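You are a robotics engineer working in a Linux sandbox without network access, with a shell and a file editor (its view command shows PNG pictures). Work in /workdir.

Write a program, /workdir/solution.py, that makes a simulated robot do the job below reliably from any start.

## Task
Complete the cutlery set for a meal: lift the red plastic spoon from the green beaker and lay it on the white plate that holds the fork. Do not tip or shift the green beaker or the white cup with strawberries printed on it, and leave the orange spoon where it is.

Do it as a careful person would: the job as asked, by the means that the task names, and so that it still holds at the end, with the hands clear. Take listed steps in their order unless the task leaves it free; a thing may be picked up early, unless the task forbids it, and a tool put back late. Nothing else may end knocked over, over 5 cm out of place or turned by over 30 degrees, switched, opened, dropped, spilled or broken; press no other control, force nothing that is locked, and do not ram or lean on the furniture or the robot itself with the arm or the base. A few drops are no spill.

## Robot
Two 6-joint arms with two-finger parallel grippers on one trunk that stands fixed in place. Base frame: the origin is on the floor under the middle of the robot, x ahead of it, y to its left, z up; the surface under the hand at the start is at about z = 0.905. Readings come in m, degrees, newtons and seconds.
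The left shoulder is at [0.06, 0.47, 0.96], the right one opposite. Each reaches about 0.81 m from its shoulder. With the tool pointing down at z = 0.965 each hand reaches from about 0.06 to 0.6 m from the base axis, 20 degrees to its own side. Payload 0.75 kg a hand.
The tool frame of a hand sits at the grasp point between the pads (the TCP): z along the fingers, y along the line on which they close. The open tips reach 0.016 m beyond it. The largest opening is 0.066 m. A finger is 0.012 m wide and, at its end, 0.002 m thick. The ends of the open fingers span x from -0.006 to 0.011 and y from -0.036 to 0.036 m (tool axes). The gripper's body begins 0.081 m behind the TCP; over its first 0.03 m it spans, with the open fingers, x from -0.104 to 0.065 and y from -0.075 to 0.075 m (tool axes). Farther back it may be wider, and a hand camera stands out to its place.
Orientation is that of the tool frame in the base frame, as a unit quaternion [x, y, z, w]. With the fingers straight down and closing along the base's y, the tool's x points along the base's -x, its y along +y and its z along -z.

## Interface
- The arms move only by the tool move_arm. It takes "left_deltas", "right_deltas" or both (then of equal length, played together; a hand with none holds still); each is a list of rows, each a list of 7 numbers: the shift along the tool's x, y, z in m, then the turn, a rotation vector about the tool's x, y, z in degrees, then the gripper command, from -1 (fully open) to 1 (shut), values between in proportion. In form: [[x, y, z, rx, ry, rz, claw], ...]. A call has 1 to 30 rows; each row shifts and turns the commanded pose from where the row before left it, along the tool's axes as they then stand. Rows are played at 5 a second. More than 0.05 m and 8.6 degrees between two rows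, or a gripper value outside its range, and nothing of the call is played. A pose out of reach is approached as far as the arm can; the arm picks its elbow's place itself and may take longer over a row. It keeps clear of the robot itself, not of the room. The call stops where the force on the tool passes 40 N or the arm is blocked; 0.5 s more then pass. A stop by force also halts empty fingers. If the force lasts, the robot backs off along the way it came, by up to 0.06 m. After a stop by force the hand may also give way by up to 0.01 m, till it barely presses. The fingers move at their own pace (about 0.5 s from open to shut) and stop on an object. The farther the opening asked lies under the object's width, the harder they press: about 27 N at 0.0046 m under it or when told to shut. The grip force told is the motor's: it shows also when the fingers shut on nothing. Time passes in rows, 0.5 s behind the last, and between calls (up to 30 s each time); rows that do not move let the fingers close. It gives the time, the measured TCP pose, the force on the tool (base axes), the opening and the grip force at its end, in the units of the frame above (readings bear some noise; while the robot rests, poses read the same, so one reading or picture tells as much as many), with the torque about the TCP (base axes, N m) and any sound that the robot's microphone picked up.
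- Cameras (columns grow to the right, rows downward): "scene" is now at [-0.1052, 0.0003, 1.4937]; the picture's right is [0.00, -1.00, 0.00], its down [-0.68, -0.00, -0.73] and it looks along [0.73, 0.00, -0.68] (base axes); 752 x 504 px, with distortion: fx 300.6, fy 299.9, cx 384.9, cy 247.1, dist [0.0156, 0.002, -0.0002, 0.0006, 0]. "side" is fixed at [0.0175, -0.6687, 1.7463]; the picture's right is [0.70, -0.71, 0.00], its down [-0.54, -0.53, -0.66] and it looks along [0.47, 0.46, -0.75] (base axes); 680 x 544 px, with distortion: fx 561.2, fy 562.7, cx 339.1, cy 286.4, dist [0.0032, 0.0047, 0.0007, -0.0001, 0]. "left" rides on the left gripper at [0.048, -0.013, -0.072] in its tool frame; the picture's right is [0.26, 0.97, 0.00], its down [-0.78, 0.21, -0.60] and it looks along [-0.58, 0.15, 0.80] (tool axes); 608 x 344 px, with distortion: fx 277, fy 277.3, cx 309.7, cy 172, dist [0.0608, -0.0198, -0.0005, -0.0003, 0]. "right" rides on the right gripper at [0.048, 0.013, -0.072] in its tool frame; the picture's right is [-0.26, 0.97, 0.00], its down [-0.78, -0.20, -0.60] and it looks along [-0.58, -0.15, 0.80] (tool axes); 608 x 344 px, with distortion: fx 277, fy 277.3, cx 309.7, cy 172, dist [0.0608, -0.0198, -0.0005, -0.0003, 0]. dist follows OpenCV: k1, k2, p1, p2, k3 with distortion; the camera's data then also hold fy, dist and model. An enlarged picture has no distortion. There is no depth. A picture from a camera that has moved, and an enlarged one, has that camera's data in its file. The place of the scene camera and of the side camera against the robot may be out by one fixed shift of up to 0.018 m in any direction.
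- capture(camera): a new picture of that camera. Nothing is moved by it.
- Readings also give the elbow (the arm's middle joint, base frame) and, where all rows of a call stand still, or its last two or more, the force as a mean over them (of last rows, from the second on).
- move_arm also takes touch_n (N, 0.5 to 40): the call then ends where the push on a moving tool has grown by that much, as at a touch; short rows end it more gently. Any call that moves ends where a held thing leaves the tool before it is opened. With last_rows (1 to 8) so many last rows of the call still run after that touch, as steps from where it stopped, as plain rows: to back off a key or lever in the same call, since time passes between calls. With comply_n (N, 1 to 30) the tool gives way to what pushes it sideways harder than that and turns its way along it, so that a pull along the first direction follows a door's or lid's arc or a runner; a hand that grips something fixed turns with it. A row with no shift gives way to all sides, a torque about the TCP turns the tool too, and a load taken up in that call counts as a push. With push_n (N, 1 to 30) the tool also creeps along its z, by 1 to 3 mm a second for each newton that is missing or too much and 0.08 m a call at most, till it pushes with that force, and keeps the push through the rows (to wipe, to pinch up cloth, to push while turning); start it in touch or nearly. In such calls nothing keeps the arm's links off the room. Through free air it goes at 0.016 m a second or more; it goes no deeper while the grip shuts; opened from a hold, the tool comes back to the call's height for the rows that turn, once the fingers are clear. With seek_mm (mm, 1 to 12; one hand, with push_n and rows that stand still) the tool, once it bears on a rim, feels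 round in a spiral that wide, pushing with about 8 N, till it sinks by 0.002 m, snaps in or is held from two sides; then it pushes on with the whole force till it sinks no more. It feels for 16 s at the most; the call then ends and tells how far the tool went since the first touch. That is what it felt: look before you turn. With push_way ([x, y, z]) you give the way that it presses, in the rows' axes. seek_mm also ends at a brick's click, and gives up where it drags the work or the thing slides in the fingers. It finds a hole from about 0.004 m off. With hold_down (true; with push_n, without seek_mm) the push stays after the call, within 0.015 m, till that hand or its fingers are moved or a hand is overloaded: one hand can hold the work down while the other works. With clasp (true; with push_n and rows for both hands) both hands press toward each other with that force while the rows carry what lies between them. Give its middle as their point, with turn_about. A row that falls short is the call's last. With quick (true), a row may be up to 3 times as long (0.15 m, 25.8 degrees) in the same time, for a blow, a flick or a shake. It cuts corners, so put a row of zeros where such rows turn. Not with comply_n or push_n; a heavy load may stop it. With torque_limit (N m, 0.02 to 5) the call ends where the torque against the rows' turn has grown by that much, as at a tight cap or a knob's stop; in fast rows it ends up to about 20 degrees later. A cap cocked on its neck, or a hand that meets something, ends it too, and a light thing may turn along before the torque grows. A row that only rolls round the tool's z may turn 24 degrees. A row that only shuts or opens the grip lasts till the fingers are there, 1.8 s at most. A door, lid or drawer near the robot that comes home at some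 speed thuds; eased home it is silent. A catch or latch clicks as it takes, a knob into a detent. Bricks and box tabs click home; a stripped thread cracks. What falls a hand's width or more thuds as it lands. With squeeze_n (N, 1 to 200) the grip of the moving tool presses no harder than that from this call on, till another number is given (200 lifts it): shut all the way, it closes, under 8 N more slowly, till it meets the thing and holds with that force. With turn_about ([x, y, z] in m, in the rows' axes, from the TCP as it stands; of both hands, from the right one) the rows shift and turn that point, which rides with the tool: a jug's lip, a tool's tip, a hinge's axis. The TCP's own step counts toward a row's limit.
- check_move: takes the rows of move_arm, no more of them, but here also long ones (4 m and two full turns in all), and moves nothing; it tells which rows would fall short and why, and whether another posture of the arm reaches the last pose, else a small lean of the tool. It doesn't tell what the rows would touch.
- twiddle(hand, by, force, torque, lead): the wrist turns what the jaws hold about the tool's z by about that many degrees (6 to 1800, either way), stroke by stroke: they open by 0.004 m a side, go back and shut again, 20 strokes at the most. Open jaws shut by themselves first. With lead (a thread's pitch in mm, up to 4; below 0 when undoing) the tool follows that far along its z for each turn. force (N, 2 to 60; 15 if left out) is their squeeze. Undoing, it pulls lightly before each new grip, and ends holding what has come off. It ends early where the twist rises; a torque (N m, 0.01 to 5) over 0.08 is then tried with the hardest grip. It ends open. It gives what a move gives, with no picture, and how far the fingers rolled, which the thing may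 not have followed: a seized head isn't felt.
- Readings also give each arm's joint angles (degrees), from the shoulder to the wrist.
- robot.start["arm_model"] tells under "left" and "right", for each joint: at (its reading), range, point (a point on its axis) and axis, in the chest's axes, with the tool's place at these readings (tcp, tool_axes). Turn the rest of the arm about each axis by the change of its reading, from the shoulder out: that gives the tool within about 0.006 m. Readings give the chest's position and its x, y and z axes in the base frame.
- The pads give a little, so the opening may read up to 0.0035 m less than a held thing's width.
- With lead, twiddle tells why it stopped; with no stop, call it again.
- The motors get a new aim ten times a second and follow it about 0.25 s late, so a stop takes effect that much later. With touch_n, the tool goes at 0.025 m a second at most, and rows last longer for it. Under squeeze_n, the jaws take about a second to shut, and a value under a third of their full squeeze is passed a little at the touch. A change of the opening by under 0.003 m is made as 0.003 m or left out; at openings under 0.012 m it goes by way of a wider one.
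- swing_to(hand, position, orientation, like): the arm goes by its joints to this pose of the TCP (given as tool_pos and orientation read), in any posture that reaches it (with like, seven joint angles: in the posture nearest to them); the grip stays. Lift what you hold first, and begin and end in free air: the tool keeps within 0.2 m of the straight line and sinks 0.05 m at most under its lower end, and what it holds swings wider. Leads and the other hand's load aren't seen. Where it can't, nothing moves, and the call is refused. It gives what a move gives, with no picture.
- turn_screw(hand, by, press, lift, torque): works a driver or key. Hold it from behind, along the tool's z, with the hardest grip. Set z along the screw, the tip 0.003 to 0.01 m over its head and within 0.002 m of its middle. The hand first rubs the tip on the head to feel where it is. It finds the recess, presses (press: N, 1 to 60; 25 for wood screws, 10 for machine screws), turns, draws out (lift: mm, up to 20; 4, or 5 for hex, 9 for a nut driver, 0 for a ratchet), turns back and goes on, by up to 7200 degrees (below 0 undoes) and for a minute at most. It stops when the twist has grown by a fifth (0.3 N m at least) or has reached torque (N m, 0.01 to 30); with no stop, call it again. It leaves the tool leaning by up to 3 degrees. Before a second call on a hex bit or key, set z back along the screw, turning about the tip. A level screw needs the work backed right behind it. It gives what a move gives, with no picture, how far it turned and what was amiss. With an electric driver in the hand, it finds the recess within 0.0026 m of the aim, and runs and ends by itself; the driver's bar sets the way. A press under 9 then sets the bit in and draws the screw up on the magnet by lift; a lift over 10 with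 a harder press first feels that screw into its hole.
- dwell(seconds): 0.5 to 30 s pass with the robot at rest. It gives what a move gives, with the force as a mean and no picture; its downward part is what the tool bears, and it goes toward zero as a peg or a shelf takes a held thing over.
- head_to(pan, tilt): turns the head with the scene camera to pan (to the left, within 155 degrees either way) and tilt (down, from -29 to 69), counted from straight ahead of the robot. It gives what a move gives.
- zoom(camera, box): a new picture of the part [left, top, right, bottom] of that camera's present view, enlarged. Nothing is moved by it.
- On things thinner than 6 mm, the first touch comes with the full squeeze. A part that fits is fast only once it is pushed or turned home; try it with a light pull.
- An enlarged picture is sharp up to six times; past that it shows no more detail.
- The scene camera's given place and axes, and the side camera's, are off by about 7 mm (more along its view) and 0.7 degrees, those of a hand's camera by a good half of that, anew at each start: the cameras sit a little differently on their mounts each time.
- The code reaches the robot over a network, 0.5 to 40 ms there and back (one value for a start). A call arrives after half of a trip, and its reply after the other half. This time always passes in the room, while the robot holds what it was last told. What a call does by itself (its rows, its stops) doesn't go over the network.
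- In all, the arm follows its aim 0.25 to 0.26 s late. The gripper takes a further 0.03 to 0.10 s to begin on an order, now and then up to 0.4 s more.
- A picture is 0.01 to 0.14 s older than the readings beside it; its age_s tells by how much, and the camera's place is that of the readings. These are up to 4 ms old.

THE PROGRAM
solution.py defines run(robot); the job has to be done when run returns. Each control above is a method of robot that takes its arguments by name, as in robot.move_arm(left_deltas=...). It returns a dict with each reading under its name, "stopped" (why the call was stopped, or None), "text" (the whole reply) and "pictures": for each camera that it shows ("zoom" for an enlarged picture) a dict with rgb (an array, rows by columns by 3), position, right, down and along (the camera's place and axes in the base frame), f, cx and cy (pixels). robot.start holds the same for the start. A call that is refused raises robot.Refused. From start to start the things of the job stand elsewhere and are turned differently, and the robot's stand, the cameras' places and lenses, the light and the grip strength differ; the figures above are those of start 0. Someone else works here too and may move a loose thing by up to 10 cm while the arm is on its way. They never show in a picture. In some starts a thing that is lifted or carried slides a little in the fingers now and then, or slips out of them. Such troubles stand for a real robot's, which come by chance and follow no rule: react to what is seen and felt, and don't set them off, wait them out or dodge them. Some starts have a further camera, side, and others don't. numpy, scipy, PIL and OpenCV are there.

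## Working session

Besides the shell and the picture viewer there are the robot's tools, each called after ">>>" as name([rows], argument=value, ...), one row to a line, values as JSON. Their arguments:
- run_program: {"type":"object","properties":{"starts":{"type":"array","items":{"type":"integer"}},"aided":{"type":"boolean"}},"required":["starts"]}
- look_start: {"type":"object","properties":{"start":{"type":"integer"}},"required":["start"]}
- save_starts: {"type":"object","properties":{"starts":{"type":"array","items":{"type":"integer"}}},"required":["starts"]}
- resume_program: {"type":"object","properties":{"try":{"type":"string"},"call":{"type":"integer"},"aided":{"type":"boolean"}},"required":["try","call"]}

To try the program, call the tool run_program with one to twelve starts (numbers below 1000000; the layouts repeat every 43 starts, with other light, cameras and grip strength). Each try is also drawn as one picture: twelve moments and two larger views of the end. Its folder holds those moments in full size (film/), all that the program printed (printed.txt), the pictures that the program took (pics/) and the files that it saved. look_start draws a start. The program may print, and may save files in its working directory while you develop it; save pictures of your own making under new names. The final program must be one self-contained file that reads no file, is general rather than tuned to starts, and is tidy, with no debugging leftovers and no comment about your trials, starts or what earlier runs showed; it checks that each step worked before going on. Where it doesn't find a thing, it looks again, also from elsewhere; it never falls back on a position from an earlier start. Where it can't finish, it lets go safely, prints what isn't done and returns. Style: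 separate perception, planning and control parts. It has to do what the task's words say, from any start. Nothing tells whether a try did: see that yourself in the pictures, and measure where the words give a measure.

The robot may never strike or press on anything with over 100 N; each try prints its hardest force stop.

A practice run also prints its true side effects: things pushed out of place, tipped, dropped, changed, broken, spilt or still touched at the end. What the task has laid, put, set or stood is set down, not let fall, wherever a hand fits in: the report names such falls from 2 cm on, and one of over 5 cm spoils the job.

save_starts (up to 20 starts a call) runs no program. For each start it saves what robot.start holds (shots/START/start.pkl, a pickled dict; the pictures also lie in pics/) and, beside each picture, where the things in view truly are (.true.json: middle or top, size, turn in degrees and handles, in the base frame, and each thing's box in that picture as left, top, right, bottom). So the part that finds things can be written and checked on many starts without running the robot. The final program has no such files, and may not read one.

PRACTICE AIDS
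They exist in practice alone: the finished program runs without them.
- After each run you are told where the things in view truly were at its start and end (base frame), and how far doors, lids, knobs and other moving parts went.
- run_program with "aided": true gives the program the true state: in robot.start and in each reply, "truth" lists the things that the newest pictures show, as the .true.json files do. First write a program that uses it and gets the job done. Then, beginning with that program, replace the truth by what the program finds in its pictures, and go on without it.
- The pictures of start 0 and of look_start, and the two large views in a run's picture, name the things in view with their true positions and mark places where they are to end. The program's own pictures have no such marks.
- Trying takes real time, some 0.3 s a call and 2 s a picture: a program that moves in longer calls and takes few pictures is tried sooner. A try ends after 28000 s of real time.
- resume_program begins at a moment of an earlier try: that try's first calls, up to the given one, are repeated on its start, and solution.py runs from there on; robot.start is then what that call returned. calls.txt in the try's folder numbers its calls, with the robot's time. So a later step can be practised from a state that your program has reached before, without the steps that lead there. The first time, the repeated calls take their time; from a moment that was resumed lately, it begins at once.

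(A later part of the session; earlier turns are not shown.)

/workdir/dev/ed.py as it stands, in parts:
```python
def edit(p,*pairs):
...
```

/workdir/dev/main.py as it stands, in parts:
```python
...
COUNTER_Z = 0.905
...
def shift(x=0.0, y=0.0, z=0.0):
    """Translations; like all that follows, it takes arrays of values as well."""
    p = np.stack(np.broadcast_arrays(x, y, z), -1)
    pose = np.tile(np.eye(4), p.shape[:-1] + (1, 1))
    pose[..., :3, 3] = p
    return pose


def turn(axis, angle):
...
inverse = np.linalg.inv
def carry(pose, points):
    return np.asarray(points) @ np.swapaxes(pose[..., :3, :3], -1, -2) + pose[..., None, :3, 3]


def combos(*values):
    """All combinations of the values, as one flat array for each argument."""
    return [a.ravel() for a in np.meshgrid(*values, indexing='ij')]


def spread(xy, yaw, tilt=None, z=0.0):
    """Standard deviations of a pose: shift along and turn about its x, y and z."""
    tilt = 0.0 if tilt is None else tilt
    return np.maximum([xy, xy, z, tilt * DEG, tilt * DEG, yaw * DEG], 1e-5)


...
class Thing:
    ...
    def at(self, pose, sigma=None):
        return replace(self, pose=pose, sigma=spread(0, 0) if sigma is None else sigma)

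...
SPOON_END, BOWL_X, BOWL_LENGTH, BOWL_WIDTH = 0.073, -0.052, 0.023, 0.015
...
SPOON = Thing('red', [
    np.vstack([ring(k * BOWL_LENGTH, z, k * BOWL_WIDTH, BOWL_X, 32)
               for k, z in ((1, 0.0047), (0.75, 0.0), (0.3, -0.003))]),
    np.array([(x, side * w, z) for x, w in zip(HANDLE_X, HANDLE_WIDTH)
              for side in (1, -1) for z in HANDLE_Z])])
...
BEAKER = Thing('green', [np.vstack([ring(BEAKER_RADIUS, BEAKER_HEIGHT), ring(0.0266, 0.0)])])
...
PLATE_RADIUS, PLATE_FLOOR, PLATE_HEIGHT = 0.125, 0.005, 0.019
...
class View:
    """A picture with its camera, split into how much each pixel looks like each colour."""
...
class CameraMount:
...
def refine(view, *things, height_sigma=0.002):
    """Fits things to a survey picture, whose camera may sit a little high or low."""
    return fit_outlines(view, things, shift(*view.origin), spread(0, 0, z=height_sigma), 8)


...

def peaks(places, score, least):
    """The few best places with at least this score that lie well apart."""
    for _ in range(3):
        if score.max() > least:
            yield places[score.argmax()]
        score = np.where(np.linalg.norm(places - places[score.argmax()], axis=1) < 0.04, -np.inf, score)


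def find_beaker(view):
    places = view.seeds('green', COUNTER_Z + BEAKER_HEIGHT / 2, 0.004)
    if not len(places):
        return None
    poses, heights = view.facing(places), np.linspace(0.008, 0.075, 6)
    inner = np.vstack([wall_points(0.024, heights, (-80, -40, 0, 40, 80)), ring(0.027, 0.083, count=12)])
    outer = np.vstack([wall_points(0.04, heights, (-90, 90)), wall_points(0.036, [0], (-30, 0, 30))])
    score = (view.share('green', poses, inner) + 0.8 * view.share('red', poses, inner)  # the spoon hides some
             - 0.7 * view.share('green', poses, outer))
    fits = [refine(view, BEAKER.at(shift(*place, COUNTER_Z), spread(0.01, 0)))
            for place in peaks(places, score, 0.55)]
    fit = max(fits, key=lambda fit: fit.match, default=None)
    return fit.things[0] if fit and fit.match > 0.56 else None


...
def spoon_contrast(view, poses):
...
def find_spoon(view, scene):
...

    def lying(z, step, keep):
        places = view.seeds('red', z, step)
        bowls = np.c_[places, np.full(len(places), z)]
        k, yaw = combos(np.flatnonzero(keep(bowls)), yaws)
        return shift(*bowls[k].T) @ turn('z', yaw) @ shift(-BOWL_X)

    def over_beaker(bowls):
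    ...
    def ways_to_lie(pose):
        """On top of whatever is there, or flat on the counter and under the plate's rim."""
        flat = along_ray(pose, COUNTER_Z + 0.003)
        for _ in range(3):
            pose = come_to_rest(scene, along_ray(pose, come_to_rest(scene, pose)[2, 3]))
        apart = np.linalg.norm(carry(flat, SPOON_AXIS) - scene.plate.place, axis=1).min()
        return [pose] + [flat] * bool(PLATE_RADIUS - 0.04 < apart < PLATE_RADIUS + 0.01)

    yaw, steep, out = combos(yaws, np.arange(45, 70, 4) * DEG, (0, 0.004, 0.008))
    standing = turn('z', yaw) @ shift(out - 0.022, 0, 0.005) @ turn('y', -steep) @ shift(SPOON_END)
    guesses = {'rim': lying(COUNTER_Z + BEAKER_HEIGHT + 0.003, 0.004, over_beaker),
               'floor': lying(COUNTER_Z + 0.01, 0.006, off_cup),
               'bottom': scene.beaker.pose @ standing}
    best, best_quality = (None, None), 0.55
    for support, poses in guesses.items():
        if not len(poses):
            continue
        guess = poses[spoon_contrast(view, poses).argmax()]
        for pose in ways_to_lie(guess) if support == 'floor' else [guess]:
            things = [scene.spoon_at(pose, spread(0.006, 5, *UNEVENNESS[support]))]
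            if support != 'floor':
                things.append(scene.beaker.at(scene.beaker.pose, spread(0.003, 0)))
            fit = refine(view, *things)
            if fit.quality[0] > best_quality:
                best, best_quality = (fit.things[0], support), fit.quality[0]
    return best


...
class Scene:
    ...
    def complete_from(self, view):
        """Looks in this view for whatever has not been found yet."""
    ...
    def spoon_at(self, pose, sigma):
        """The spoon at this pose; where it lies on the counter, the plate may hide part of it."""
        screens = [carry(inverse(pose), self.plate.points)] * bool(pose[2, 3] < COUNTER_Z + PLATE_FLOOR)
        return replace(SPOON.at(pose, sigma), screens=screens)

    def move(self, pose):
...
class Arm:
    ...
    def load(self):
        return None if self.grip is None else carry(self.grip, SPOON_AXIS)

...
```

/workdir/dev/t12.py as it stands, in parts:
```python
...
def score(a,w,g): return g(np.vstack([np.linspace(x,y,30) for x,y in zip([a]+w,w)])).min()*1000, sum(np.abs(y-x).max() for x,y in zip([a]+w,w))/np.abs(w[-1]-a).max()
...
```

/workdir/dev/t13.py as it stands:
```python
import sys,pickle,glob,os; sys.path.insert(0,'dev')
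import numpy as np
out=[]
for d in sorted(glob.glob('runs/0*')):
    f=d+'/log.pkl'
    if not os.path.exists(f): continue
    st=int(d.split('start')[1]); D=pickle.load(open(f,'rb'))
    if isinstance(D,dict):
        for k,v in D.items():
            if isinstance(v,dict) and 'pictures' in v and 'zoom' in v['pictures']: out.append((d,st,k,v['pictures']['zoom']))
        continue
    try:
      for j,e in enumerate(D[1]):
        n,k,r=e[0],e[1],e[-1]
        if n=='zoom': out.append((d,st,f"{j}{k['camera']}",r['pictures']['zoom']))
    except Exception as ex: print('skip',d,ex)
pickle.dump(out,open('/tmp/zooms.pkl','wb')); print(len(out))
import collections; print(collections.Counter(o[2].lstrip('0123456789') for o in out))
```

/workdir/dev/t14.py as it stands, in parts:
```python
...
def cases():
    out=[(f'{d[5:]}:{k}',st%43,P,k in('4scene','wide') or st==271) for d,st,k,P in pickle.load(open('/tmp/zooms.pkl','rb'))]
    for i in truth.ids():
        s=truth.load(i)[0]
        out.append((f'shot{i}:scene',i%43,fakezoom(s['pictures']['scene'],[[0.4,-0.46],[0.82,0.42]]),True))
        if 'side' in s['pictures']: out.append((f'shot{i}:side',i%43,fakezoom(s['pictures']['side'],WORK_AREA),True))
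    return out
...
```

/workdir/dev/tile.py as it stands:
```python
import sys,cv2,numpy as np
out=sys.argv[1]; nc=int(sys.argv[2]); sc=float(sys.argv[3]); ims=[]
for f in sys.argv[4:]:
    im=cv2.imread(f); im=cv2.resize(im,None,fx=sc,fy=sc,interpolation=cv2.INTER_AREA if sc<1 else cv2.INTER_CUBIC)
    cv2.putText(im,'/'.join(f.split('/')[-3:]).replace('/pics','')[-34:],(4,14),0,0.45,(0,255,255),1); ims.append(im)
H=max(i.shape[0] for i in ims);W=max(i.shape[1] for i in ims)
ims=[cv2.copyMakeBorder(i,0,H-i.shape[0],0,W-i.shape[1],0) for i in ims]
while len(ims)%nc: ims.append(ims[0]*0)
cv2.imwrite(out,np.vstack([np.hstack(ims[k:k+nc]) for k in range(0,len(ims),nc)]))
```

>>> run_program(starts=[301,304,310,312,316,319,324,331])

```text
start 301: the program ran to its end; ended at 104 s after 77 calls; force stops 0; side effects: none; picture: runs/022_start301/film.png
truly, at the start (base frame, m): baby spoon middle [0.542, -0.078, 0.993], turned 100.0 degrees; dinner plate middle [0.61, 0.2, 0.914], turned 90.0 degrees; green beaker middle [0.506, -0.084, 0.948], turned 100.0 degrees; strawberry print pot middle [0.587, -0.281, 0.955], turned -137.0 degrees; used green bowl middle [0.34, -0.81, 0.936], turned 130.0 degrees; blender speed dial middle [0.27, -0.947, 0.99], turned to 0.0 degrees (shut 0.0, open 120.0); fork middle [0.574, 0.248, 0.919], turned 89.0 degrees; dishwasher power button middle [0.212, -0.69, 0.771], slid to -0.0 (shut 0.0, open 0.002); used side plate middle [0.09, -0.85, 0.914], turned 130.0 degrees; blender jug middle [0.245, -1.04, 1.158], turned -180.0 degrees; dishwasher program dial middle [0.152, -0.681, 0.777], turned to 0.0 degrees (shut 0.0, open 240.0); blender middle [0.27, -1.04, 0.98], turned -180.0 degrees
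truly, at the end (base frame, m): baby spoon middle [0.606, 0.177, 0.913], turned 86.0 degrees; dinner plate middle [0.61, 0.2, 0.914], turned 90.0 degrees; green beaker middle [0.506, -0.084, 0.948], turned 100.0 degrees; strawberry print pot middle [0.587, -0.281, 0.955], turned -137.0 degrees; baby spoon middle [0.568, -0.26, 0.977], turned -137.0 degrees; used green bowl middle [0.34, -0.81, 0.936], turned 130.0 degrees; fork middle [0.574, 0.248, 0.919], turned 89.0 degrees; dishwasher power button middle [0.212, -0.69, 0.771], slid to -0.0 (shut 0.0, open 0.002); dishwasher program dial middle [0.152, -0.681, 0.777], turned to 0.0 degrees (shut 0.0, open 240.0)
truly, parts that move: blender speed dial turns from 0 (shut) to 120 (open) degrees: 0 at the start, 0 to 0 on the way, 0 at the end; dishwasher power button slides from 0 (shut) to 2 (open) mm: -0 at the start, -0 to -0 on the way, -0 at the end; dishwasher program dial turns from 0 (shut) to 240 (open) degrees: 0 at the start, 0 to 0 on the way, 0 at the end; inner bench cabinet drawer slides from 0 (shut) to 380 (open) mm: 0 at the start, 0 to 0 on the way, 0 at the end; thermometer power button slides from 0 (shut) to 3 (open) mm: -0 at the start, -0 to -0 on the way, -0 at the end; top end bench drawer slides from 0 (shut) to 380 (open) mm: 0 at the start, 0 to 0 on the way, 0 at the end; dial turns from 0 (shut) to 355 (open) degrees: 0 at the start, 0 to 0 on the way, 0 at the end; label maker print button slides from 0 (shut) to 3 (open) mm: -0 at the start, -0 to -0 on the way, -0 at the end
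The right arm fell short: made-up slip
Setback: the right hand does not hold the spoon
The red spoon lies on the plate.

start 304: the program ran to its end; ended at 73 s after 71 calls; force stops 0; side effects: baby spoon on the floor; picture: runs/022_start304/film.png
truly, at the start (base frame, m): baby spoon middle [0.489, 0.018, 0.993], turned 112.0 degrees; dinner plate middle [0.56, 0.2, 0.914], turned 90.0 degrees; green beaker middle [0.455, 0.004, 0.948], turned 112.0 degrees; strawberry print pot middle [0.601, -0.309, 0.955], turned -13.0 degrees; fork middle [0.524, 0.248, 0.919], turned 89.0 degrees; baby spoon middle [0.595, -0.336, 0.977], turned -13.0 degrees
truly, at the end (base frame, m): baby spoon middle [0.344, 0.351, 0.003], turned -121.0 degrees; dinner plate middle [0.56, 0.2, 0.914], turned 90.0 degrees; green beaker middle [0.455, 0.004, 0.948], turned 112.0 degrees; strawberry print pot middle [0.601, -0.309, 0.955], turned -13.0 degrees; used green bowl middle [0.29, -0.81, 0.936], turned 130.0 degrees; baby spoon middle [0.595, -0.336, 0.977], turned -13.0 degrees; fork middle [0.524, 0.248, 0.919], turned 89.0 degrees; dishwasher power button middle [0.162, -0.69, 0.771], slid to -0.0 (shut 0.0, open 0.002)
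truly, parts that move: dishwasher power button slides from 0 (shut) to 2 (open) mm: -0 at the start, -0 to -0 on the way, -0 at the end
The left arm fell short: made-up slip
Setback: the left hand does not hold the spoon
Setback: no hand can reach the red spoon safely
Setback: no hand can reach the red spoon safely
Setback: no hand can reach the red spoon safely
Setback: no hand can reach the red spoon safely
Setback: no hand can reach the red spoon safely
Setback: no hand can reach the red spoon safely
Setback: no hand can reach the red spoon safely
Setback: no hand can reach the red spoon safely
Not done: the red spoon has not been laid on the plate.

start 310: the program ran to its end; ended at 115 s after 109 calls; force stops 0; side effects: none; picture: runs/022_start310/film.png
truly, at the start (base frame, m): baby spoon middle [0.506, -0.111, 0.993], turned -59.0 degrees; dinner plate middle [0.61, 0.15, 0.914], turned 90.0 degrees; green beaker middle [0.538, -0.092, 0.948], turned -59.0 degrees; strawberry print pot middle [0.638, -0.254, 0.955], turned -55.0 degrees; used green bowl middle [0.34, -0.86, 0.936], turned 130.0 degrees; blender speed dial middle [0.27, -0.997, 0.99], turned to 0.0 degrees (shut 0.0, open 120.0); dishwasher power button middle [0.212, -0.74, 0.771], slid to -0.0 (shut 0.0, open 0.002); used side plate middle [0.09, -0.9, 0.914], turned 130.0 degrees; fork middle [0.574, 0.198, 0.919], turned 89.0 degrees; dishwasher program dial middle [0.152, -0.731, 0.777], turned to 0.0 degrees (shut 0.0, open 240.0); blender middle [0.27, -1.09, 0.98], turned -180.0 degrees
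truly, at the end (base frame, m): baby spoon middle [0.59, -0.093, 0.908], turned 1.0 degrees; dinner plate middle [0.61, 0.15, 0.914], turned 90.0 degrees; green beaker middle [0.537, -0.092, 0.948], turned -60.0 degrees; strawberry print pot middle [0.638, -0.254, 0.955], turned -55.0 degrees; baby spoon middle [0.615, -0.27, 0.977], turned -54.0 degrees; used green bowl middle [0.34, -0.86, 0.936], turned 130.0 degrees
truly, parts that move: blender speed dial turns from 0 (shut) to 120 (open) degrees: 0 at the start, 0 to 0 on the way, 0 at the end; dishwasher power button slides from 0 (shut) to 2 (open) mm: -0 at the start, -0 to -0 on the way, -0 at the end; dishwasher program dial turns from 0 (shut) to 240 (open) degrees: 0 at the start, 0 to 0 on the way, 0 at the end; inner bench cabinet drawer slides from 0 (shut) to 380 (open) mm: 0 at the start, 0 to 0 on the way, 0 at the end
The left arm fell short: made-up slip
Setback: the left hand does not hold the spoon
Setback: no hand can reach the red spoon safely
Setback: no hand can reach the red spoon safely
Setback: no hand can reach the red spoon safely
Setback: no hand can reach the red spoon safely
Setback: no hand can reach the red spoon safely
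Setback: no hand can reach the red spoon safely
Setback: no hand can reach the red spoon safely
Setback: no hand can reach the red spoon safely
Not done: the red spoon has not been laid on the plate.

start 312: the program ran to its end; ended at 136 s after 91 calls; force stops 0; side effects: none; picture: runs/022_start312/film.png
truly, at the start (base frame, m): baby spoon middle [0.666, -0.067, 0.993], turned 174.0 degrees; dinner plate middle [0.61, 0.15, 0.914], turned 90.0 degrees; green beaker middle [0.662, -0.104, 0.948], turned 174.0 degrees; strawberry print pot middle [0.648, -0.359, 0.955], turned -105.0 degrees; fork middle [0.574, 0.198, 0.919], turned 89.0 degrees
truly, at the end (base frame, m): baby spoon middle [0.623, 0.144, 0.913], turned 96.0 degrees; dinner plate middle [0.61, 0.15, 0.914], turned 90.0 degrees; green beaker middle [0.662, -0.104, 0.948], turned 174.0 degrees; strawberry print pot middle [0.648, -0.359, 0.955], turned -105.0 degrees; baby spoon middle [0.621, -0.351, 0.977], turned -105.0 degrees; used green bowl middle [0.34, -0.86, 0.936], turned 130.0 degrees
truly, parts that move: inner bench cabinet drawer slides from 0 (shut) to 380 (open) mm: 0 at the start, 0 to 0 on the way, 0 at the end; thermometer power button slides from 0 (shut) to 3 (open) mm: -0 at the start, -0 to -0 on the way, -0 at the end; top end bench drawer slides from 0 (shut) to 380 (open) mm: 0 at the start, 0 to 0 on the way, 0 at the end; dial turns from 0 (shut) to 355 (open) degrees: 0 at the start, 0 to 0 on the way, 0 at the end; label maker print button slides from 0 (shut) to 3 (open) mm: -0 at the start, -0 to -0 on the way, -0 at the end
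The right arm fell short: made-up slip
Setback: the right hand does not hold the spoon
The red spoon lies on the plate.

start 316: the program ran to its end; ended at 69 s after 68 calls; force stops 0; side effects: baby spoon was dropped, not set down; picture: runs/022_start316/film.png
truly, at the start (base frame, m): baby spoon middle [0.471, -0.062, 0.993], turned -40.0 degrees; dinner plate middle [0.56, 0.2, 0.914], turned 90.0 degrees; green beaker middle [0.495, -0.034, 0.948], turned -40.0 degrees; strawberry print pot middle [0.523, -0.245, 0.955], turned -88.0 degrees; used green bowl middle [0.29, -0.81, 0.936], turned 130.0 degrees; fork middle [0.524, 0.248, 0.919], turned 89.0 degrees; used side plate middle [0.04, -0.85, 0.914], turned 130.0 degrees; batter jug middle [0.757, -0.6, 0.965], turned -100.0 degrees; measuring jug middle [0.743, -0.82, 0.975], turned 150.0 degrees
truly, at the end (base frame, m): baby spoon middle [0.592, -0.06, 0.907], turned 112.0 degrees; dinner plate middle [0.56, 0.2, 0.914], turned 90.0 degrees; green beaker middle [0.495, -0.034, 0.948], turned -39.0 degrees; strawberry print pot middle [0.523, -0.245, 0.955], turned -88.0 degrees; baby spoon middle [0.495, -0.246, 0.977], turned -88.0 degrees; fork middle [0.524, 0.248, 0.919], turned 89.0 degrees; used green bowl middle [0.29, -0.81, 0.936], turned 130.0 degrees; dishwasher power button middle [0.162, -0.69, 0.771], slid to -0.0 (shut 0.0, open 0.002)
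truly, parts that move: dishwasher power button slides from 0 (shut) to 2 (open) mm: -0 at the start, -0 to -0 on the way, -0 at the end; inner bench cabinet drawer slides from 0 (shut) to 380 (open) mm: 0 at the start, 0 to 0 on the way, 0 at the end
The right arm fell short: made-up slip
Setback: the right hand does not hold the spoon
Setback: no hand can reach the red spoon safely
Setback: no hand can reach the red spoon safely
Setback: no hand can reach the red spoon safely
Setback: no hand can reach the red spoon safely
Setback: no hand can reach the red spoon safely
Setback: no hand can reach the red spoon safely
Setback: no hand can reach the red spoon safely
Setback: no hand can reach the red spoon safely
Not done: the red spoon has not been laid on the plate.

start 319: the program ran to its end; ended at 108 s after 83 calls; force stops 0; side effects: none; picture: runs/022_start319/film.png
truly, at the start (base frame, m): baby spoon middle [0.591, -0.032, 0.993], turned 129.0 degrees; dinner plate middle [0.56, 0.2, 0.914], turned 90.0 degrees; green beaker middle [0.562, -0.055, 0.948], turned 129.0 degrees; strawberry print pot middle [0.564, -0.282, 0.955], turned 27.0 degrees; used green bowl middle [0.29, -0.81, 0.936], turned 130.0 degrees; fork middle [0.524, 0.248, 0.919], turned 89.0 degrees
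truly, at the end (base frame, m): baby spoon middle [0.556, 0.183, 0.912], turned -99.0 degrees; dinner plate middle [0.56, 0.2, 0.914], turned 90.0 degrees; green beaker middle [0.562, -0.055, 0.948], turned 129.0 degrees; strawberry print pot middle [0.564, -0.282, 0.955], turned 27.0 degrees; baby spoon middle [0.577, -0.307, 0.977], turned 27.0 degrees; used green bowl middle [0.29, -0.81, 0.936], turned 130.0 degrees; fork middle [0.524, 0.248, 0.919], turned 89.0 degrees; dishwasher power button middle [0.162, -0.69, 0.771], slid to -0.0 (shut 0.0, open 0.002)
truly, parts that move: dishwasher power button slides from 0 (shut) to 2 (open) mm: -0 at the start, -0 to -0 on the way, -0 at the end; inner bench cabinet drawer slides from 0 (shut) to 380 (open) mm: 0 at the start, 0 to 0 on the way, 0 at the end; thermometer power button slides from 0 (shut) to 3 (open) mm: -0 at the start, -0 to -0 on the way, -0 at the end; top end bench drawer slides from 0 (shut) to 380 (open) mm: 0 at the start, 0 to 0 on the way, 0 at the end; dial turns from 0 (shut) to 355 (open) degrees: 0 at the start, 0 to 0 on the way, 0 at the end; label maker print button slides from 0 (shut) to 3 (open) mm: -0 at the start, -0 to -0 on the way, -0 at the end
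The right arm fell short: made-up slip
Setback: the right hand does not hold the spoon
The red spoon lies on the plate.

start 324: the program ran to its end; ended at 103 s after 72 calls; force stops 0; side effects: none; picture: runs/022_start324/film.png
truly, at the start (base frame, m): baby spoon middle [0.623, -0.047, 0.993], turned -2.0 degrees; dinner plate middle [0.56, 0.2, 0.914], turned 90.0 degrees; green beaker middle [0.624, -0.01, 0.948], turned -2.0 degrees; strawberry print pot middle [0.483, -0.194, 0.955], turned -98.0 degrees; baby spoon middle [0.455, -0.19, 0.977], turned -98.0 degrees; fork middle [0.524, 0.248, 0.919], turned 89.0 degrees
truly, at the end (base frame, m): baby spoon middle [0.563, 0.19, 0.912], turned 90.0 degrees; dinner plate middle [0.56, 0.2, 0.914], turned 91.0 degrees; green beaker middle [0.624, -0.01, 0.948], turned -2.0 degrees; strawberry print pot middle [0.483, -0.194, 0.955], turned -98.0 degrees; baby spoon middle [0.455, -0.19, 0.977], turned -98.0 degrees; fork middle [0.523, 0.248, 0.919], turned 89.0 degrees; used green bowl middle [0.29, -0.81, 0.936], turned 130.0 degrees; dishwasher power button middle [0.162, -0.69, 0.771], slid to -0.0 (shut 0.0, open 0.002)
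truly, parts that move: dishwasher power button slides from 0 (shut) to 2 (open) mm: -0 at the start, -0 to -0 on the way, -0 at the end; inner bench cabinet drawer slides from 0 (shut) to 380 (open) mm: 0 at the start, 0 to 0 on the way, 0 at the end; thermometer power button slides from 0 (shut) to 3 (open) mm: -0 at the start, -0 to -0 on the way, -0 at the end; top end bench drawer slides from 0 (shut) to 380 (open) mm: 0 at the start, 0 to 0 on the way, 0 at the end; dial turns from 0 (shut) to 355 (open) degrees: 0 at the start, 0 to 0 on the way, 0 at the end
The right arm fell short: made-up slip
Setback: the right hand does not hold the spoon
The red spoon lies on the plate.

start 331: the program ran to its end; ended at 115 s after 85 calls; force stops 0; side effects: none; picture: runs/022_start331/film.png
truly, at the start (base frame, m): baby spoon middle [0.486, -0.013, 0.993], turned 153.0 degrees; dinner plate middle [0.56, 0.2, 0.914], turned 90.0 degrees; green beaker middle [0.469, -0.046, 0.948], turned 153.0 degrees; strawberry print pot middle [0.587, -0.315, 0.955], turned -138.0 degrees; used green bowl middle [0.29, -0.81, 0.936], turned 130.0 degrees; fork middle [0.524, 0.248, 0.919], turned 89.0 degrees; batter jug middle [0.756, -0.6, 0.965], turned -100.0 degrees; measuring jug middle [0.742, -0.82, 0.975], turned 150.0 degrees; green sponge middle [0.732, 0.223, 0.92]; probe thermometer middle [0.726, 0.3, 0.913], turned -174.0 degrees; thermometer power button middle [0.717, 0.386, 0.924], slid to -0.0 (shut 0.0, open 0.003); baby spoon middle [0.568, -0.294, 0.977], turned -138.0 degrees
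truly, at the end (base frame, m): baby spoon middle [0.564, 0.188, 0.912], turned 89.0 degrees; dinner plate middle [0.56, 0.2, 0.914], turned 90.0 degrees; green beaker middle [0.467, -0.046, 0.948], turned 154.0 degrees; strawberry print pot middle [0.587, -0.315, 0.955], turned -138.0 degrees; baby spoon middle [0.568, -0.294, 0.977], turned -138.0 degrees; fork middle [0.524, 0.248, 0.919], turned 89.0 degrees; used green bowl middle [0.29, -0.81, 0.936], turned 130.0 degrees; dishwasher power button middle [0.162, -0.69, 0.771], slid to -0.0 (shut 0.0, open 0.002)
truly, parts that move: thermometer power button slides from 0 (shut) to 3 (open) mm: -0 at the start, -0 to -0 on the way, -0 at the end; dishwasher power button slides from 0 (shut) to 2 (open) mm: -0 at the start, -0 to -0 on the way, -0 at the end; inner bench cabinet drawer slides from 0 (shut) to 380 (open) mm: 0 at the start, 0 to 0 on the way, 0 at the end; top end bench drawer slides from 0 (shut) to 380 (open) mm: 0 at the start, 0 to 0 on the way, 0 at the end; dial turns from 0 (shut) to 355 (open) degrees: 0 at the start, 0 to 0 on the way, 0 at the end
The right arm fell short: made-up slip
Setback: the right hand does not hold the spoon
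The red spoon lies on the plate.
```

```bash
cd /workdir && for s in 304 310 316; do echo == $s; grep -v "settle\|fit" runs/022_start$s/notes.txt | cut -c1-135 | head -14; done; grep -h DROP runs/022*/notes.txt; python3 - <<'E'
import glob,os
fs=[]
for s in (310,316):
    z=sorted(glob.glob(f'/workdir/runs/022_start{s}/pics/*zoom.png')); fs.append(z[-1])
os.system('python3 dev/tile.py /tmp/t.png 2 1 '+' '.join(fs))
E
```

```text
== 304
[5 5s] survey rim spoon[493.4  24.8 993. ] beaker[460.   11.4] cup[ 605.2 -304.3] plate[564.5 206.7]
[7 14s] TAKE left x30 roll12 lean-36 flip1 skew0 cam [-7.2 -1.8  0. ]
[25 36s] shut l first 0.003 4.3s opening 2.3 force 33.0
[27 38s] check_grip l opening 2.3 pinch[30.   0.5  0. ] roll90 lean-36 skew-0
[29 44s] SOUND heard: thud, thud, thud
[30 46s] DROP at [ 478.1   71.4 1224.8]
[31 46s] SETBACK in check_grip the left hand does not hold the spoon
[31 46s] check_grip l opening 0.0 none
[31 46s] SETBACK in lay the left hand does not hold the spoon
[31 46s] lay done
[40 57s] survey floor spoon[784.4 -85.6 907.6] beaker[452.6   3.3] cup[ 598.2 -313.4] plate[557.6 198.5]
[45 60s] survey floor spoon[784.4 -85.4 907.6] beaker[452.6   3.3] cup[ 598.2 -313.4] plate[557.6 198.5]
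[50 62s] survey floor spoon[784.4 -85.4 907.6] beaker[452.5   3.3] cup[ 598.2 -313.4] plate[557.6 198.5]
[53 64s] survey floor spoon[790.1 -93.7 907.6] beaker[452.6   3.3] cup[ 598.2 -313.4] plate[557.6 198.5]
== 310
[5 5s] survey rim spoon[ 494.3 -116.2  993. ] beaker[524.6 -96.9] cup[ 625.2 -259.4] plate[594.5 146.2]
[7 14s] TAKE right x50 roll0 lean42 flip0 skew0 cam [2.4 2.4 0. ]
[22 33s] shut r first 0.014 3.9s opening 13.3 force 32.5
[24 36s] check_grip r opening 13.3 pinch[52.6  0.3  0.3] roll2 lean40 skew0
[26 41s] check_grip r opening 13.3 pinch[53.4  0.1  0.8] roll-0 lean40 skew0
[28 47s] TAKE left x-12 roll0 lean-27 flip0 skew0 cam [-3. -3.  4.]
[39 60s] shut l first 0.0088 4.1s opening 8.1 force 32.5
[40 60s] check_grip l opening 8.1 pinch[-12.2   0.3  -0.8] roll-0 lean-26 skew0
[47 75s] check_grip l opening 8.1 pinch[-14.9   1.1  -2.3] roll-1 lean-27 skew1
[49 79s] SOUND heard: thud
[50 81s] DROP at [ 565.2    5.9 1261.1]
[51 81s] SETBACK in check_grip the left hand does not hold the spoon
[51 81s] check_grip l opening 0.0 none
[51 81s] SETBACK in lay the left hand does not hold the spoon
== 316
[5 4s] survey rim spoon[481.9 -69.2 993. ] beaker[506.1 -41. ] cup[ 530.5 -252. ] plate[573.1 192.8]
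[7 15s] TAKE right x50 roll0 lean42 flip0 skew0 cam [ 1.8 -0.6  0. ]
[21 32s] shut r first 0.0138 3.9s opening 12.9 force 31.1
[23 34s] check_grip r opening 12.9 pinch[51.8 -0.1 -2.2] roll2 lean41 skew0
[26 42s] DROP at [ 475.9 -111.3 1058.8]
[27 42s] SETBACK in check_grip the right hand does not hold the spoon
[27 42s] check_grip r opening 0.0 none
[35 52s] survey floor spoon[784.5 -85.  907.6] beaker[493.7 -34.4] cup[ 518.5 -246.1] plate[560.  199.4]
[40 54s] survey floor spoon[784.5 -85.  907.6] beaker[493.7 -34.4] cup[ 518.5 -246.1] plate[560.  199.4]
[45 57s] survey floor spoon[784.5 -85.  907.6] beaker[493.7 -34.4] cup[ 518.5 -246.1] plate[560.  199.4]
[50 59s] survey floor spoon[784.5 -85.  907.6] beaker[493.7 -34.4] cup[ 518.5 -246.1] plate[560.  199.4]
[55 62s] survey floor spoon[784.6 -85.  907.6] beaker[493.7 -34.4] cup[ 518.5 -246.1] plate[560.  199.4]
[58 64s] survey floor spoon[784.4 -84.6 907.6] beaker[493.7 -34.4] cup[ 518.5 -246.1] plate[560.  199.4]
[63 66s] survey floor spoon[784.6 -85.  907.6] beaker[493.7 -34.4] cup[ 518.5 -246.1] plate[560.  199.4]
[25 41s] DROP at [ 542.4  -29.6 1068.9]
[30 46s] DROP at [ 478.1   71.4 1224.8]
[50 81s] DROP at [ 565.2    5.9 1261.1]
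[25 43s] DROP at [ 620.8  -71.5 1080.9]
[26 42s] DROP at [ 475.9 -111.3 1058.8]
[29 44s] DROP at [ 520.2   43.3 1096.2]
[24 44s] DROP at [ 507.2  -41.  1120.9]
[25 40s] DROP at [ 504.9   -7.8 1082.7]
```

View /tmp/t.png

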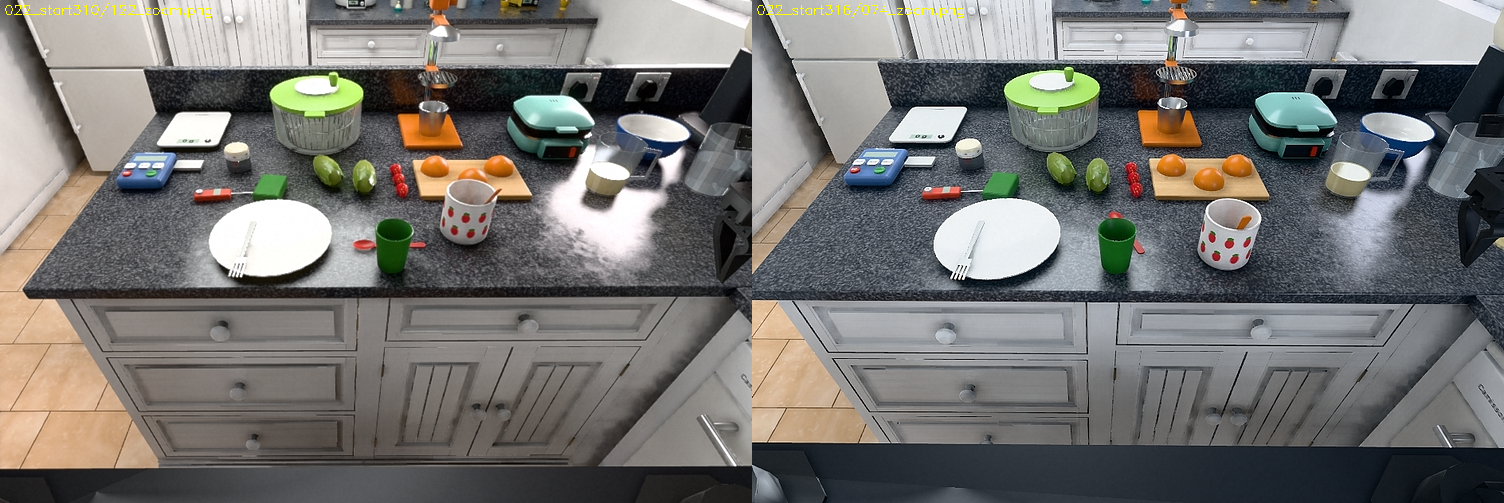

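```bash
cd /workdir && python3 - <<'E'
import sys; sys.path.insert(0,'dev'); from ed import edit
edit('b_perc.py',
("""        \"\"\"The spoon at this pose; where it lies on the counter, the plate may hide part of it.\"\"\"
        screens = [carry(inverse(pose), self.plate.points)] * bool(pose[2, 3] < COUNTER_Z + PLATE_FLOOR)
        return replace(SPOON.at(pose, sigma), screens=screens)
""","""        \"\"\"The spoon at this pose; where it lies on the counter, the other things may hide part of it.\"\"\"
        hiders = (self.plate, self.beaker, self.cup) if pose[2, 3] < COUNTER_Z + PLATE_FLOOR else ()
        return replace(SPOON.at(pose, sigma), screens=[carry(inverse(pose), thing.points) for thing in hiders])
"""),
("""        k, yaw = combos(np.flatnonzero(keep(bowls)), yaws)
        return shift(*bowls[k].T) @ turn('z', yaw) @ shift(-BOWL_X)
""","""        k, yaw, x = combos(np.flatnonzero(keep(bowls)), yaws, parts)
        return shift(*bowls[k].T) @ turn('z', yaw) @ shift(-x)
"""),
("def lying(z, step, keep):","def lying(z, step, keep, parts):"),
("0.004, over_beaker),","0.004, over_beaker, [BOWL_X]),"),
("0.006, off_cup),","0.006, off_cup, [BOWL_X, 0.06]),"),
("""        guess = poses[spoon_contrast(view, poses).argmax()]
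        for pose in ways_to_lie(guess) if support == 'floor' else [guess]:
""","""        picks = poses[list(peaks(poses[:, :2, 3], spoon_contrast(view, poses), 0.1))]
        for pose in sum(map(ways_to_lie, picks), []) if support == 'floor' else picks[:1]:
"""),
("""            if fit.quality[0] > best_quality:
""","""            if DEBUG is not None: DEBUG.append((support, fit.things[0].place, fit.quality[0], fit.seen[0], spoon_contrast(view, fit.things[0].pose)))
            if fit.quality[0] > best_quality:
"""),
("""def peaks(places, score, least):
    \"\"\"The few best places with at least this score that lie well apart.\"\"\"
    for _ in range(3):
        if score.max() > least:
            yield places[score.argmax()]
""","""DEBUG = None
def peaks(places, score, least):
    \"\"\"Indices of the few best places with at least this score that lie well apart.\"\"\"
    for _ in range(4):
        if score.max() > least:
            yield score.argmax()
"""),
("""    fits = [refine(view, BEAKER.at(shift(*place, COUNTER_Z), spread(0.01, 0)))
            for place in peaks(places, score, 0.55)]
""","""    fits = [refine(view, BEAKER.at(shift(*places[k], COUNTER_Z), spread(0.01, 0)))
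            for k in peaks(places, score, 0.55)]
"""))
E
python3 dev/build.py dbg.py; python3 dev/t13.py; cat > dev/t18.py <<'E'
import sys,glob; sys.path.insert(0,'dev')
from t14 import *
import main
def two(j):
    name,lay,P,first=C[j]; main.DEBUG=[]; t=time.process_time()
    v=View(P); sc=Scene(); sc.complete_from(v)
    return name,[(s,(p[:2]*1000).round().astype(int).tolist(),round(float(q),2),n,round(float(c),2)) for s,p,q,n,c in sorted(main.DEBUG,key=lambda d:-d[2])],time.process_time()-t
C=[c for c in cases() if not (c[0].startswith('shot') and 'scene' in c[0]) and not c[0].startswith('009')]
for d in glob.glob('runs/020*'):
    start,LOG=pickle.load(open(d+'/log.pkl','rb'))
    for j,(n,k,r) in enumerate(LOG[:18]):
        if n=='capture' and k['camera'] in('left','right') and r['pictures'][k['camera']]['position'][0]<0.36: C.append((f'{d[5:]}:hand{j}',int(d[-3:])%43,r['pictures'][k['camera']],True))
with Pool(2) as p: R=[r for r in p.map(two,range(len(C)),4) if r[1]]
pickle.dump(R,open('/tmp/sp.pkl','wb')); print(len(R),'time',np.percentile([r[2] for r in R],[50,100]))
E
OMP_NUM_THREADS=1 python3 dev/t18.py; python3 - <<'E'
import pickle,numpy as np
R=pickle.load(open('/tmp/sp.pkl','rb')); seen=set()
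for n,c,t in sorted(R,key=lambda r:r[1][0][2]):
    key=(n.split(':')[0],c[0][2]//0.05)
    if key in seen or c[0][2]>0.76: continue
    seen.add(key); print(n,c[:2])
far=[(x[2],x[3],x[4],n) for n,c,t in R for x in c[1:] if np.hypot(*(np.array(x[1])-c[0][1]))>130]
print(sorted(far,reverse=True)[:12])
for n,c,t in R:
    if n.startswith(('022_start310:6','022_start316:3')): print(n,c[:3])
E
```

```text
skip runs/004_start0 0
skip runs/005_start0 0
skip runs/005_start7 0
414
Counter({'scene': 389, 'side': 13, 'wide': 12})
374 time [0.8 1.1]
022_start304:60scene [('floor', [806, -89], 0.26, 65, 0.56), ('floor', [861, -83], 0.22, 50, 0.35)]
022_start304:47scene [('floor', [785, -76], 0.36, 56, 0.59), ('floor', [825, -74], 0.26, 53, 0.47)]
013_start46:43scene [('floor', [566, 196], 0.4, 77, 0.55), ('floor', [783, -72], 0.39, 56, 0.58)]
014_start53:49scene [('floor', [569, 200], 0.43, 90, 0.61), ('floor', [522, 200], 0.37, 79, 0.41)]
022_start316:47scene [('floor', [605, -69], 0.56, 34, 0.49), ('floor', [790, -90], 0.33, 57, 0.59)]
013_start46:45scene [('floor', [781, -73], 0.62, 40, 0.48), ('floor', [562, 194], 0.6, 65, 0.64)]
022_start304:39scene [('floor', [786, -77], 0.65, 40, 0.5), ('floor', [717, 335], 0.44, 62, 0.33)]
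022_start310:101scene [('floor', [817, -136], 0.66, 38, 0.4), ('floor', [576, -104], 0.49, 35, 0.38)]
022_start316:34scene [('floor', [802, -91], 0.66, 38, 0.46), ('floor', [601, -76], 0.44, 16, 0.4)]
022_start312:31scene [('floor', [546, -117], 0.68, 111, 0.94), ('floor', [552, -72], 0.49, 108, 0.55)]
020_start282:hand10 [('floor', [789, -181], 0.69, 42, 0.41), ('rim', [642, -83], 0.49, 68, 0.47)]
007_start19:wide [('rim', [649, -97], 0.7, 67, 0.61), ('floor', [775, -112], 0.42, 24, 0.64)]
022_start331:31scene [('floor', [521, 10], 0.7, 71, 0.68), ('floor', [511, 57], 0.57, 91, 0.56)]
012_start203:35scene [('floor', [694, 37], 0.71, 68, 0.88), ('floor', [704, 79], 0.64, 58, 0.51)]
022_start324:30scene [('floor', [551, 65], 0.71, 109, 0.76), ('floor', [538, 112], 0.45, 114, 0.44)]
010_start19:4scene [('rim', [648, -97], 0.72, 67, 0.61), ('floor', [940, -600], 0.39, 49, 0.38)]
013_start62:4scene [('rim', [694, -102], 0.73, 62, 0.65), ('floor', [878, -129], 0.53, 47, 0.53)]
022_start310:59scene [('floor', [572, -97], 0.73, 37, 0.45), ('floor', [817, -136], 0.66, 38, 0.39)]
014_start53:51scene [('floor', [568, 198], 0.74, 65, 0.73), ('floor', [772, -68], 0.53, 40, 0.42)]
022_start331:33scene [('floor', [521, 10], 0.75, 51, 0.68), ('floor', [802, -80], 0.63, 38, 0.49)]
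017_start124:4scene [('rim', [659, -95], 0.76, 68, 0.67), ('floor', [835, -126], 0.67, 48, 0.62)]
[(1.0, 40, 0.75, '011_start147:4scene'), (1.0, 30, 0.91, '021_start289:4scene'), (0.99, 68, 0.99, '017_start91:4scene'), (0.97, 98, 0.92, '007_start24:wide'), (0.97, 96, 0.92, '020_start282:4scene'), (0.97, 69, 0.89, '020_start282:6scene'), (0.96, 96, 0.93, '020_start282:19scene'), (0.96, 25, 0.46, '020_start283:hand10'), (0.95, 41, 0.72, '018_start279:4scene'), (0.94, 80, 1.0, '017_start53:4scene'), (0.94, 80, 1.0, '014_start53:4scene'), (0.93, 40, 0.84, '011_start153:4scene')]
022_start310:61side [('floor', [584, -85], 1.0, 96, 0.99), ('floor', [586, -131], 0.38, 92, 0.66), ('floor', [820, -125], 0.34, 114, 0.54)]
022_start310:64scene [('floor', [577, -99], 1.0, 50, 0.46), ('floor', [817, -137], 0.56, 54, 0.45), ('floor', [602, -203], 0.28, 46, 0.44)]
022_start310:66scene [('floor', [572, -97], 0.73, 37, 0.45), ('floor', [817, -137], 0.66, 38, 0.39), ('floor', [775, -141], 0.43, 47, 0.28)]
022_start310:68side [('floor', [584, -85], 1.0, 96, 0.99), ('floor', [586, -131], 0.39, 92, 0.65), ('floor', [820, -125], 0.34, 114, 0.53)]
022_start316:32scene [('floor', [605, -69], 0.57, 35, 0.49), ('floor', [789, -90], 0.33, 57, 0.58), ('floor', [826, -101], 0.29, 52, 0.45)]
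022_start316:34scene [('floor', [802, -91], 0.66, 38, 0.46), ('floor', [601, -76], 0.44, 16, 0.4), ('floor', [705, -75], 0.43, 42, 0.28)]
022_start316:37scene [('floor', [605, -69], 0.57, 35, 0.49), ('floor', [789, -90], 0.33, 57, 0.58), ('floor', [826, -101], 0.31, 52, 0.45)]
022_start316:39scene [('floor', [802, -91], 0.66, 38, 0.46), ('floor', [601, -76], 0.44, 16, 0.4), ('floor', [705, -75], 0.4, 42, 0.28)]
```

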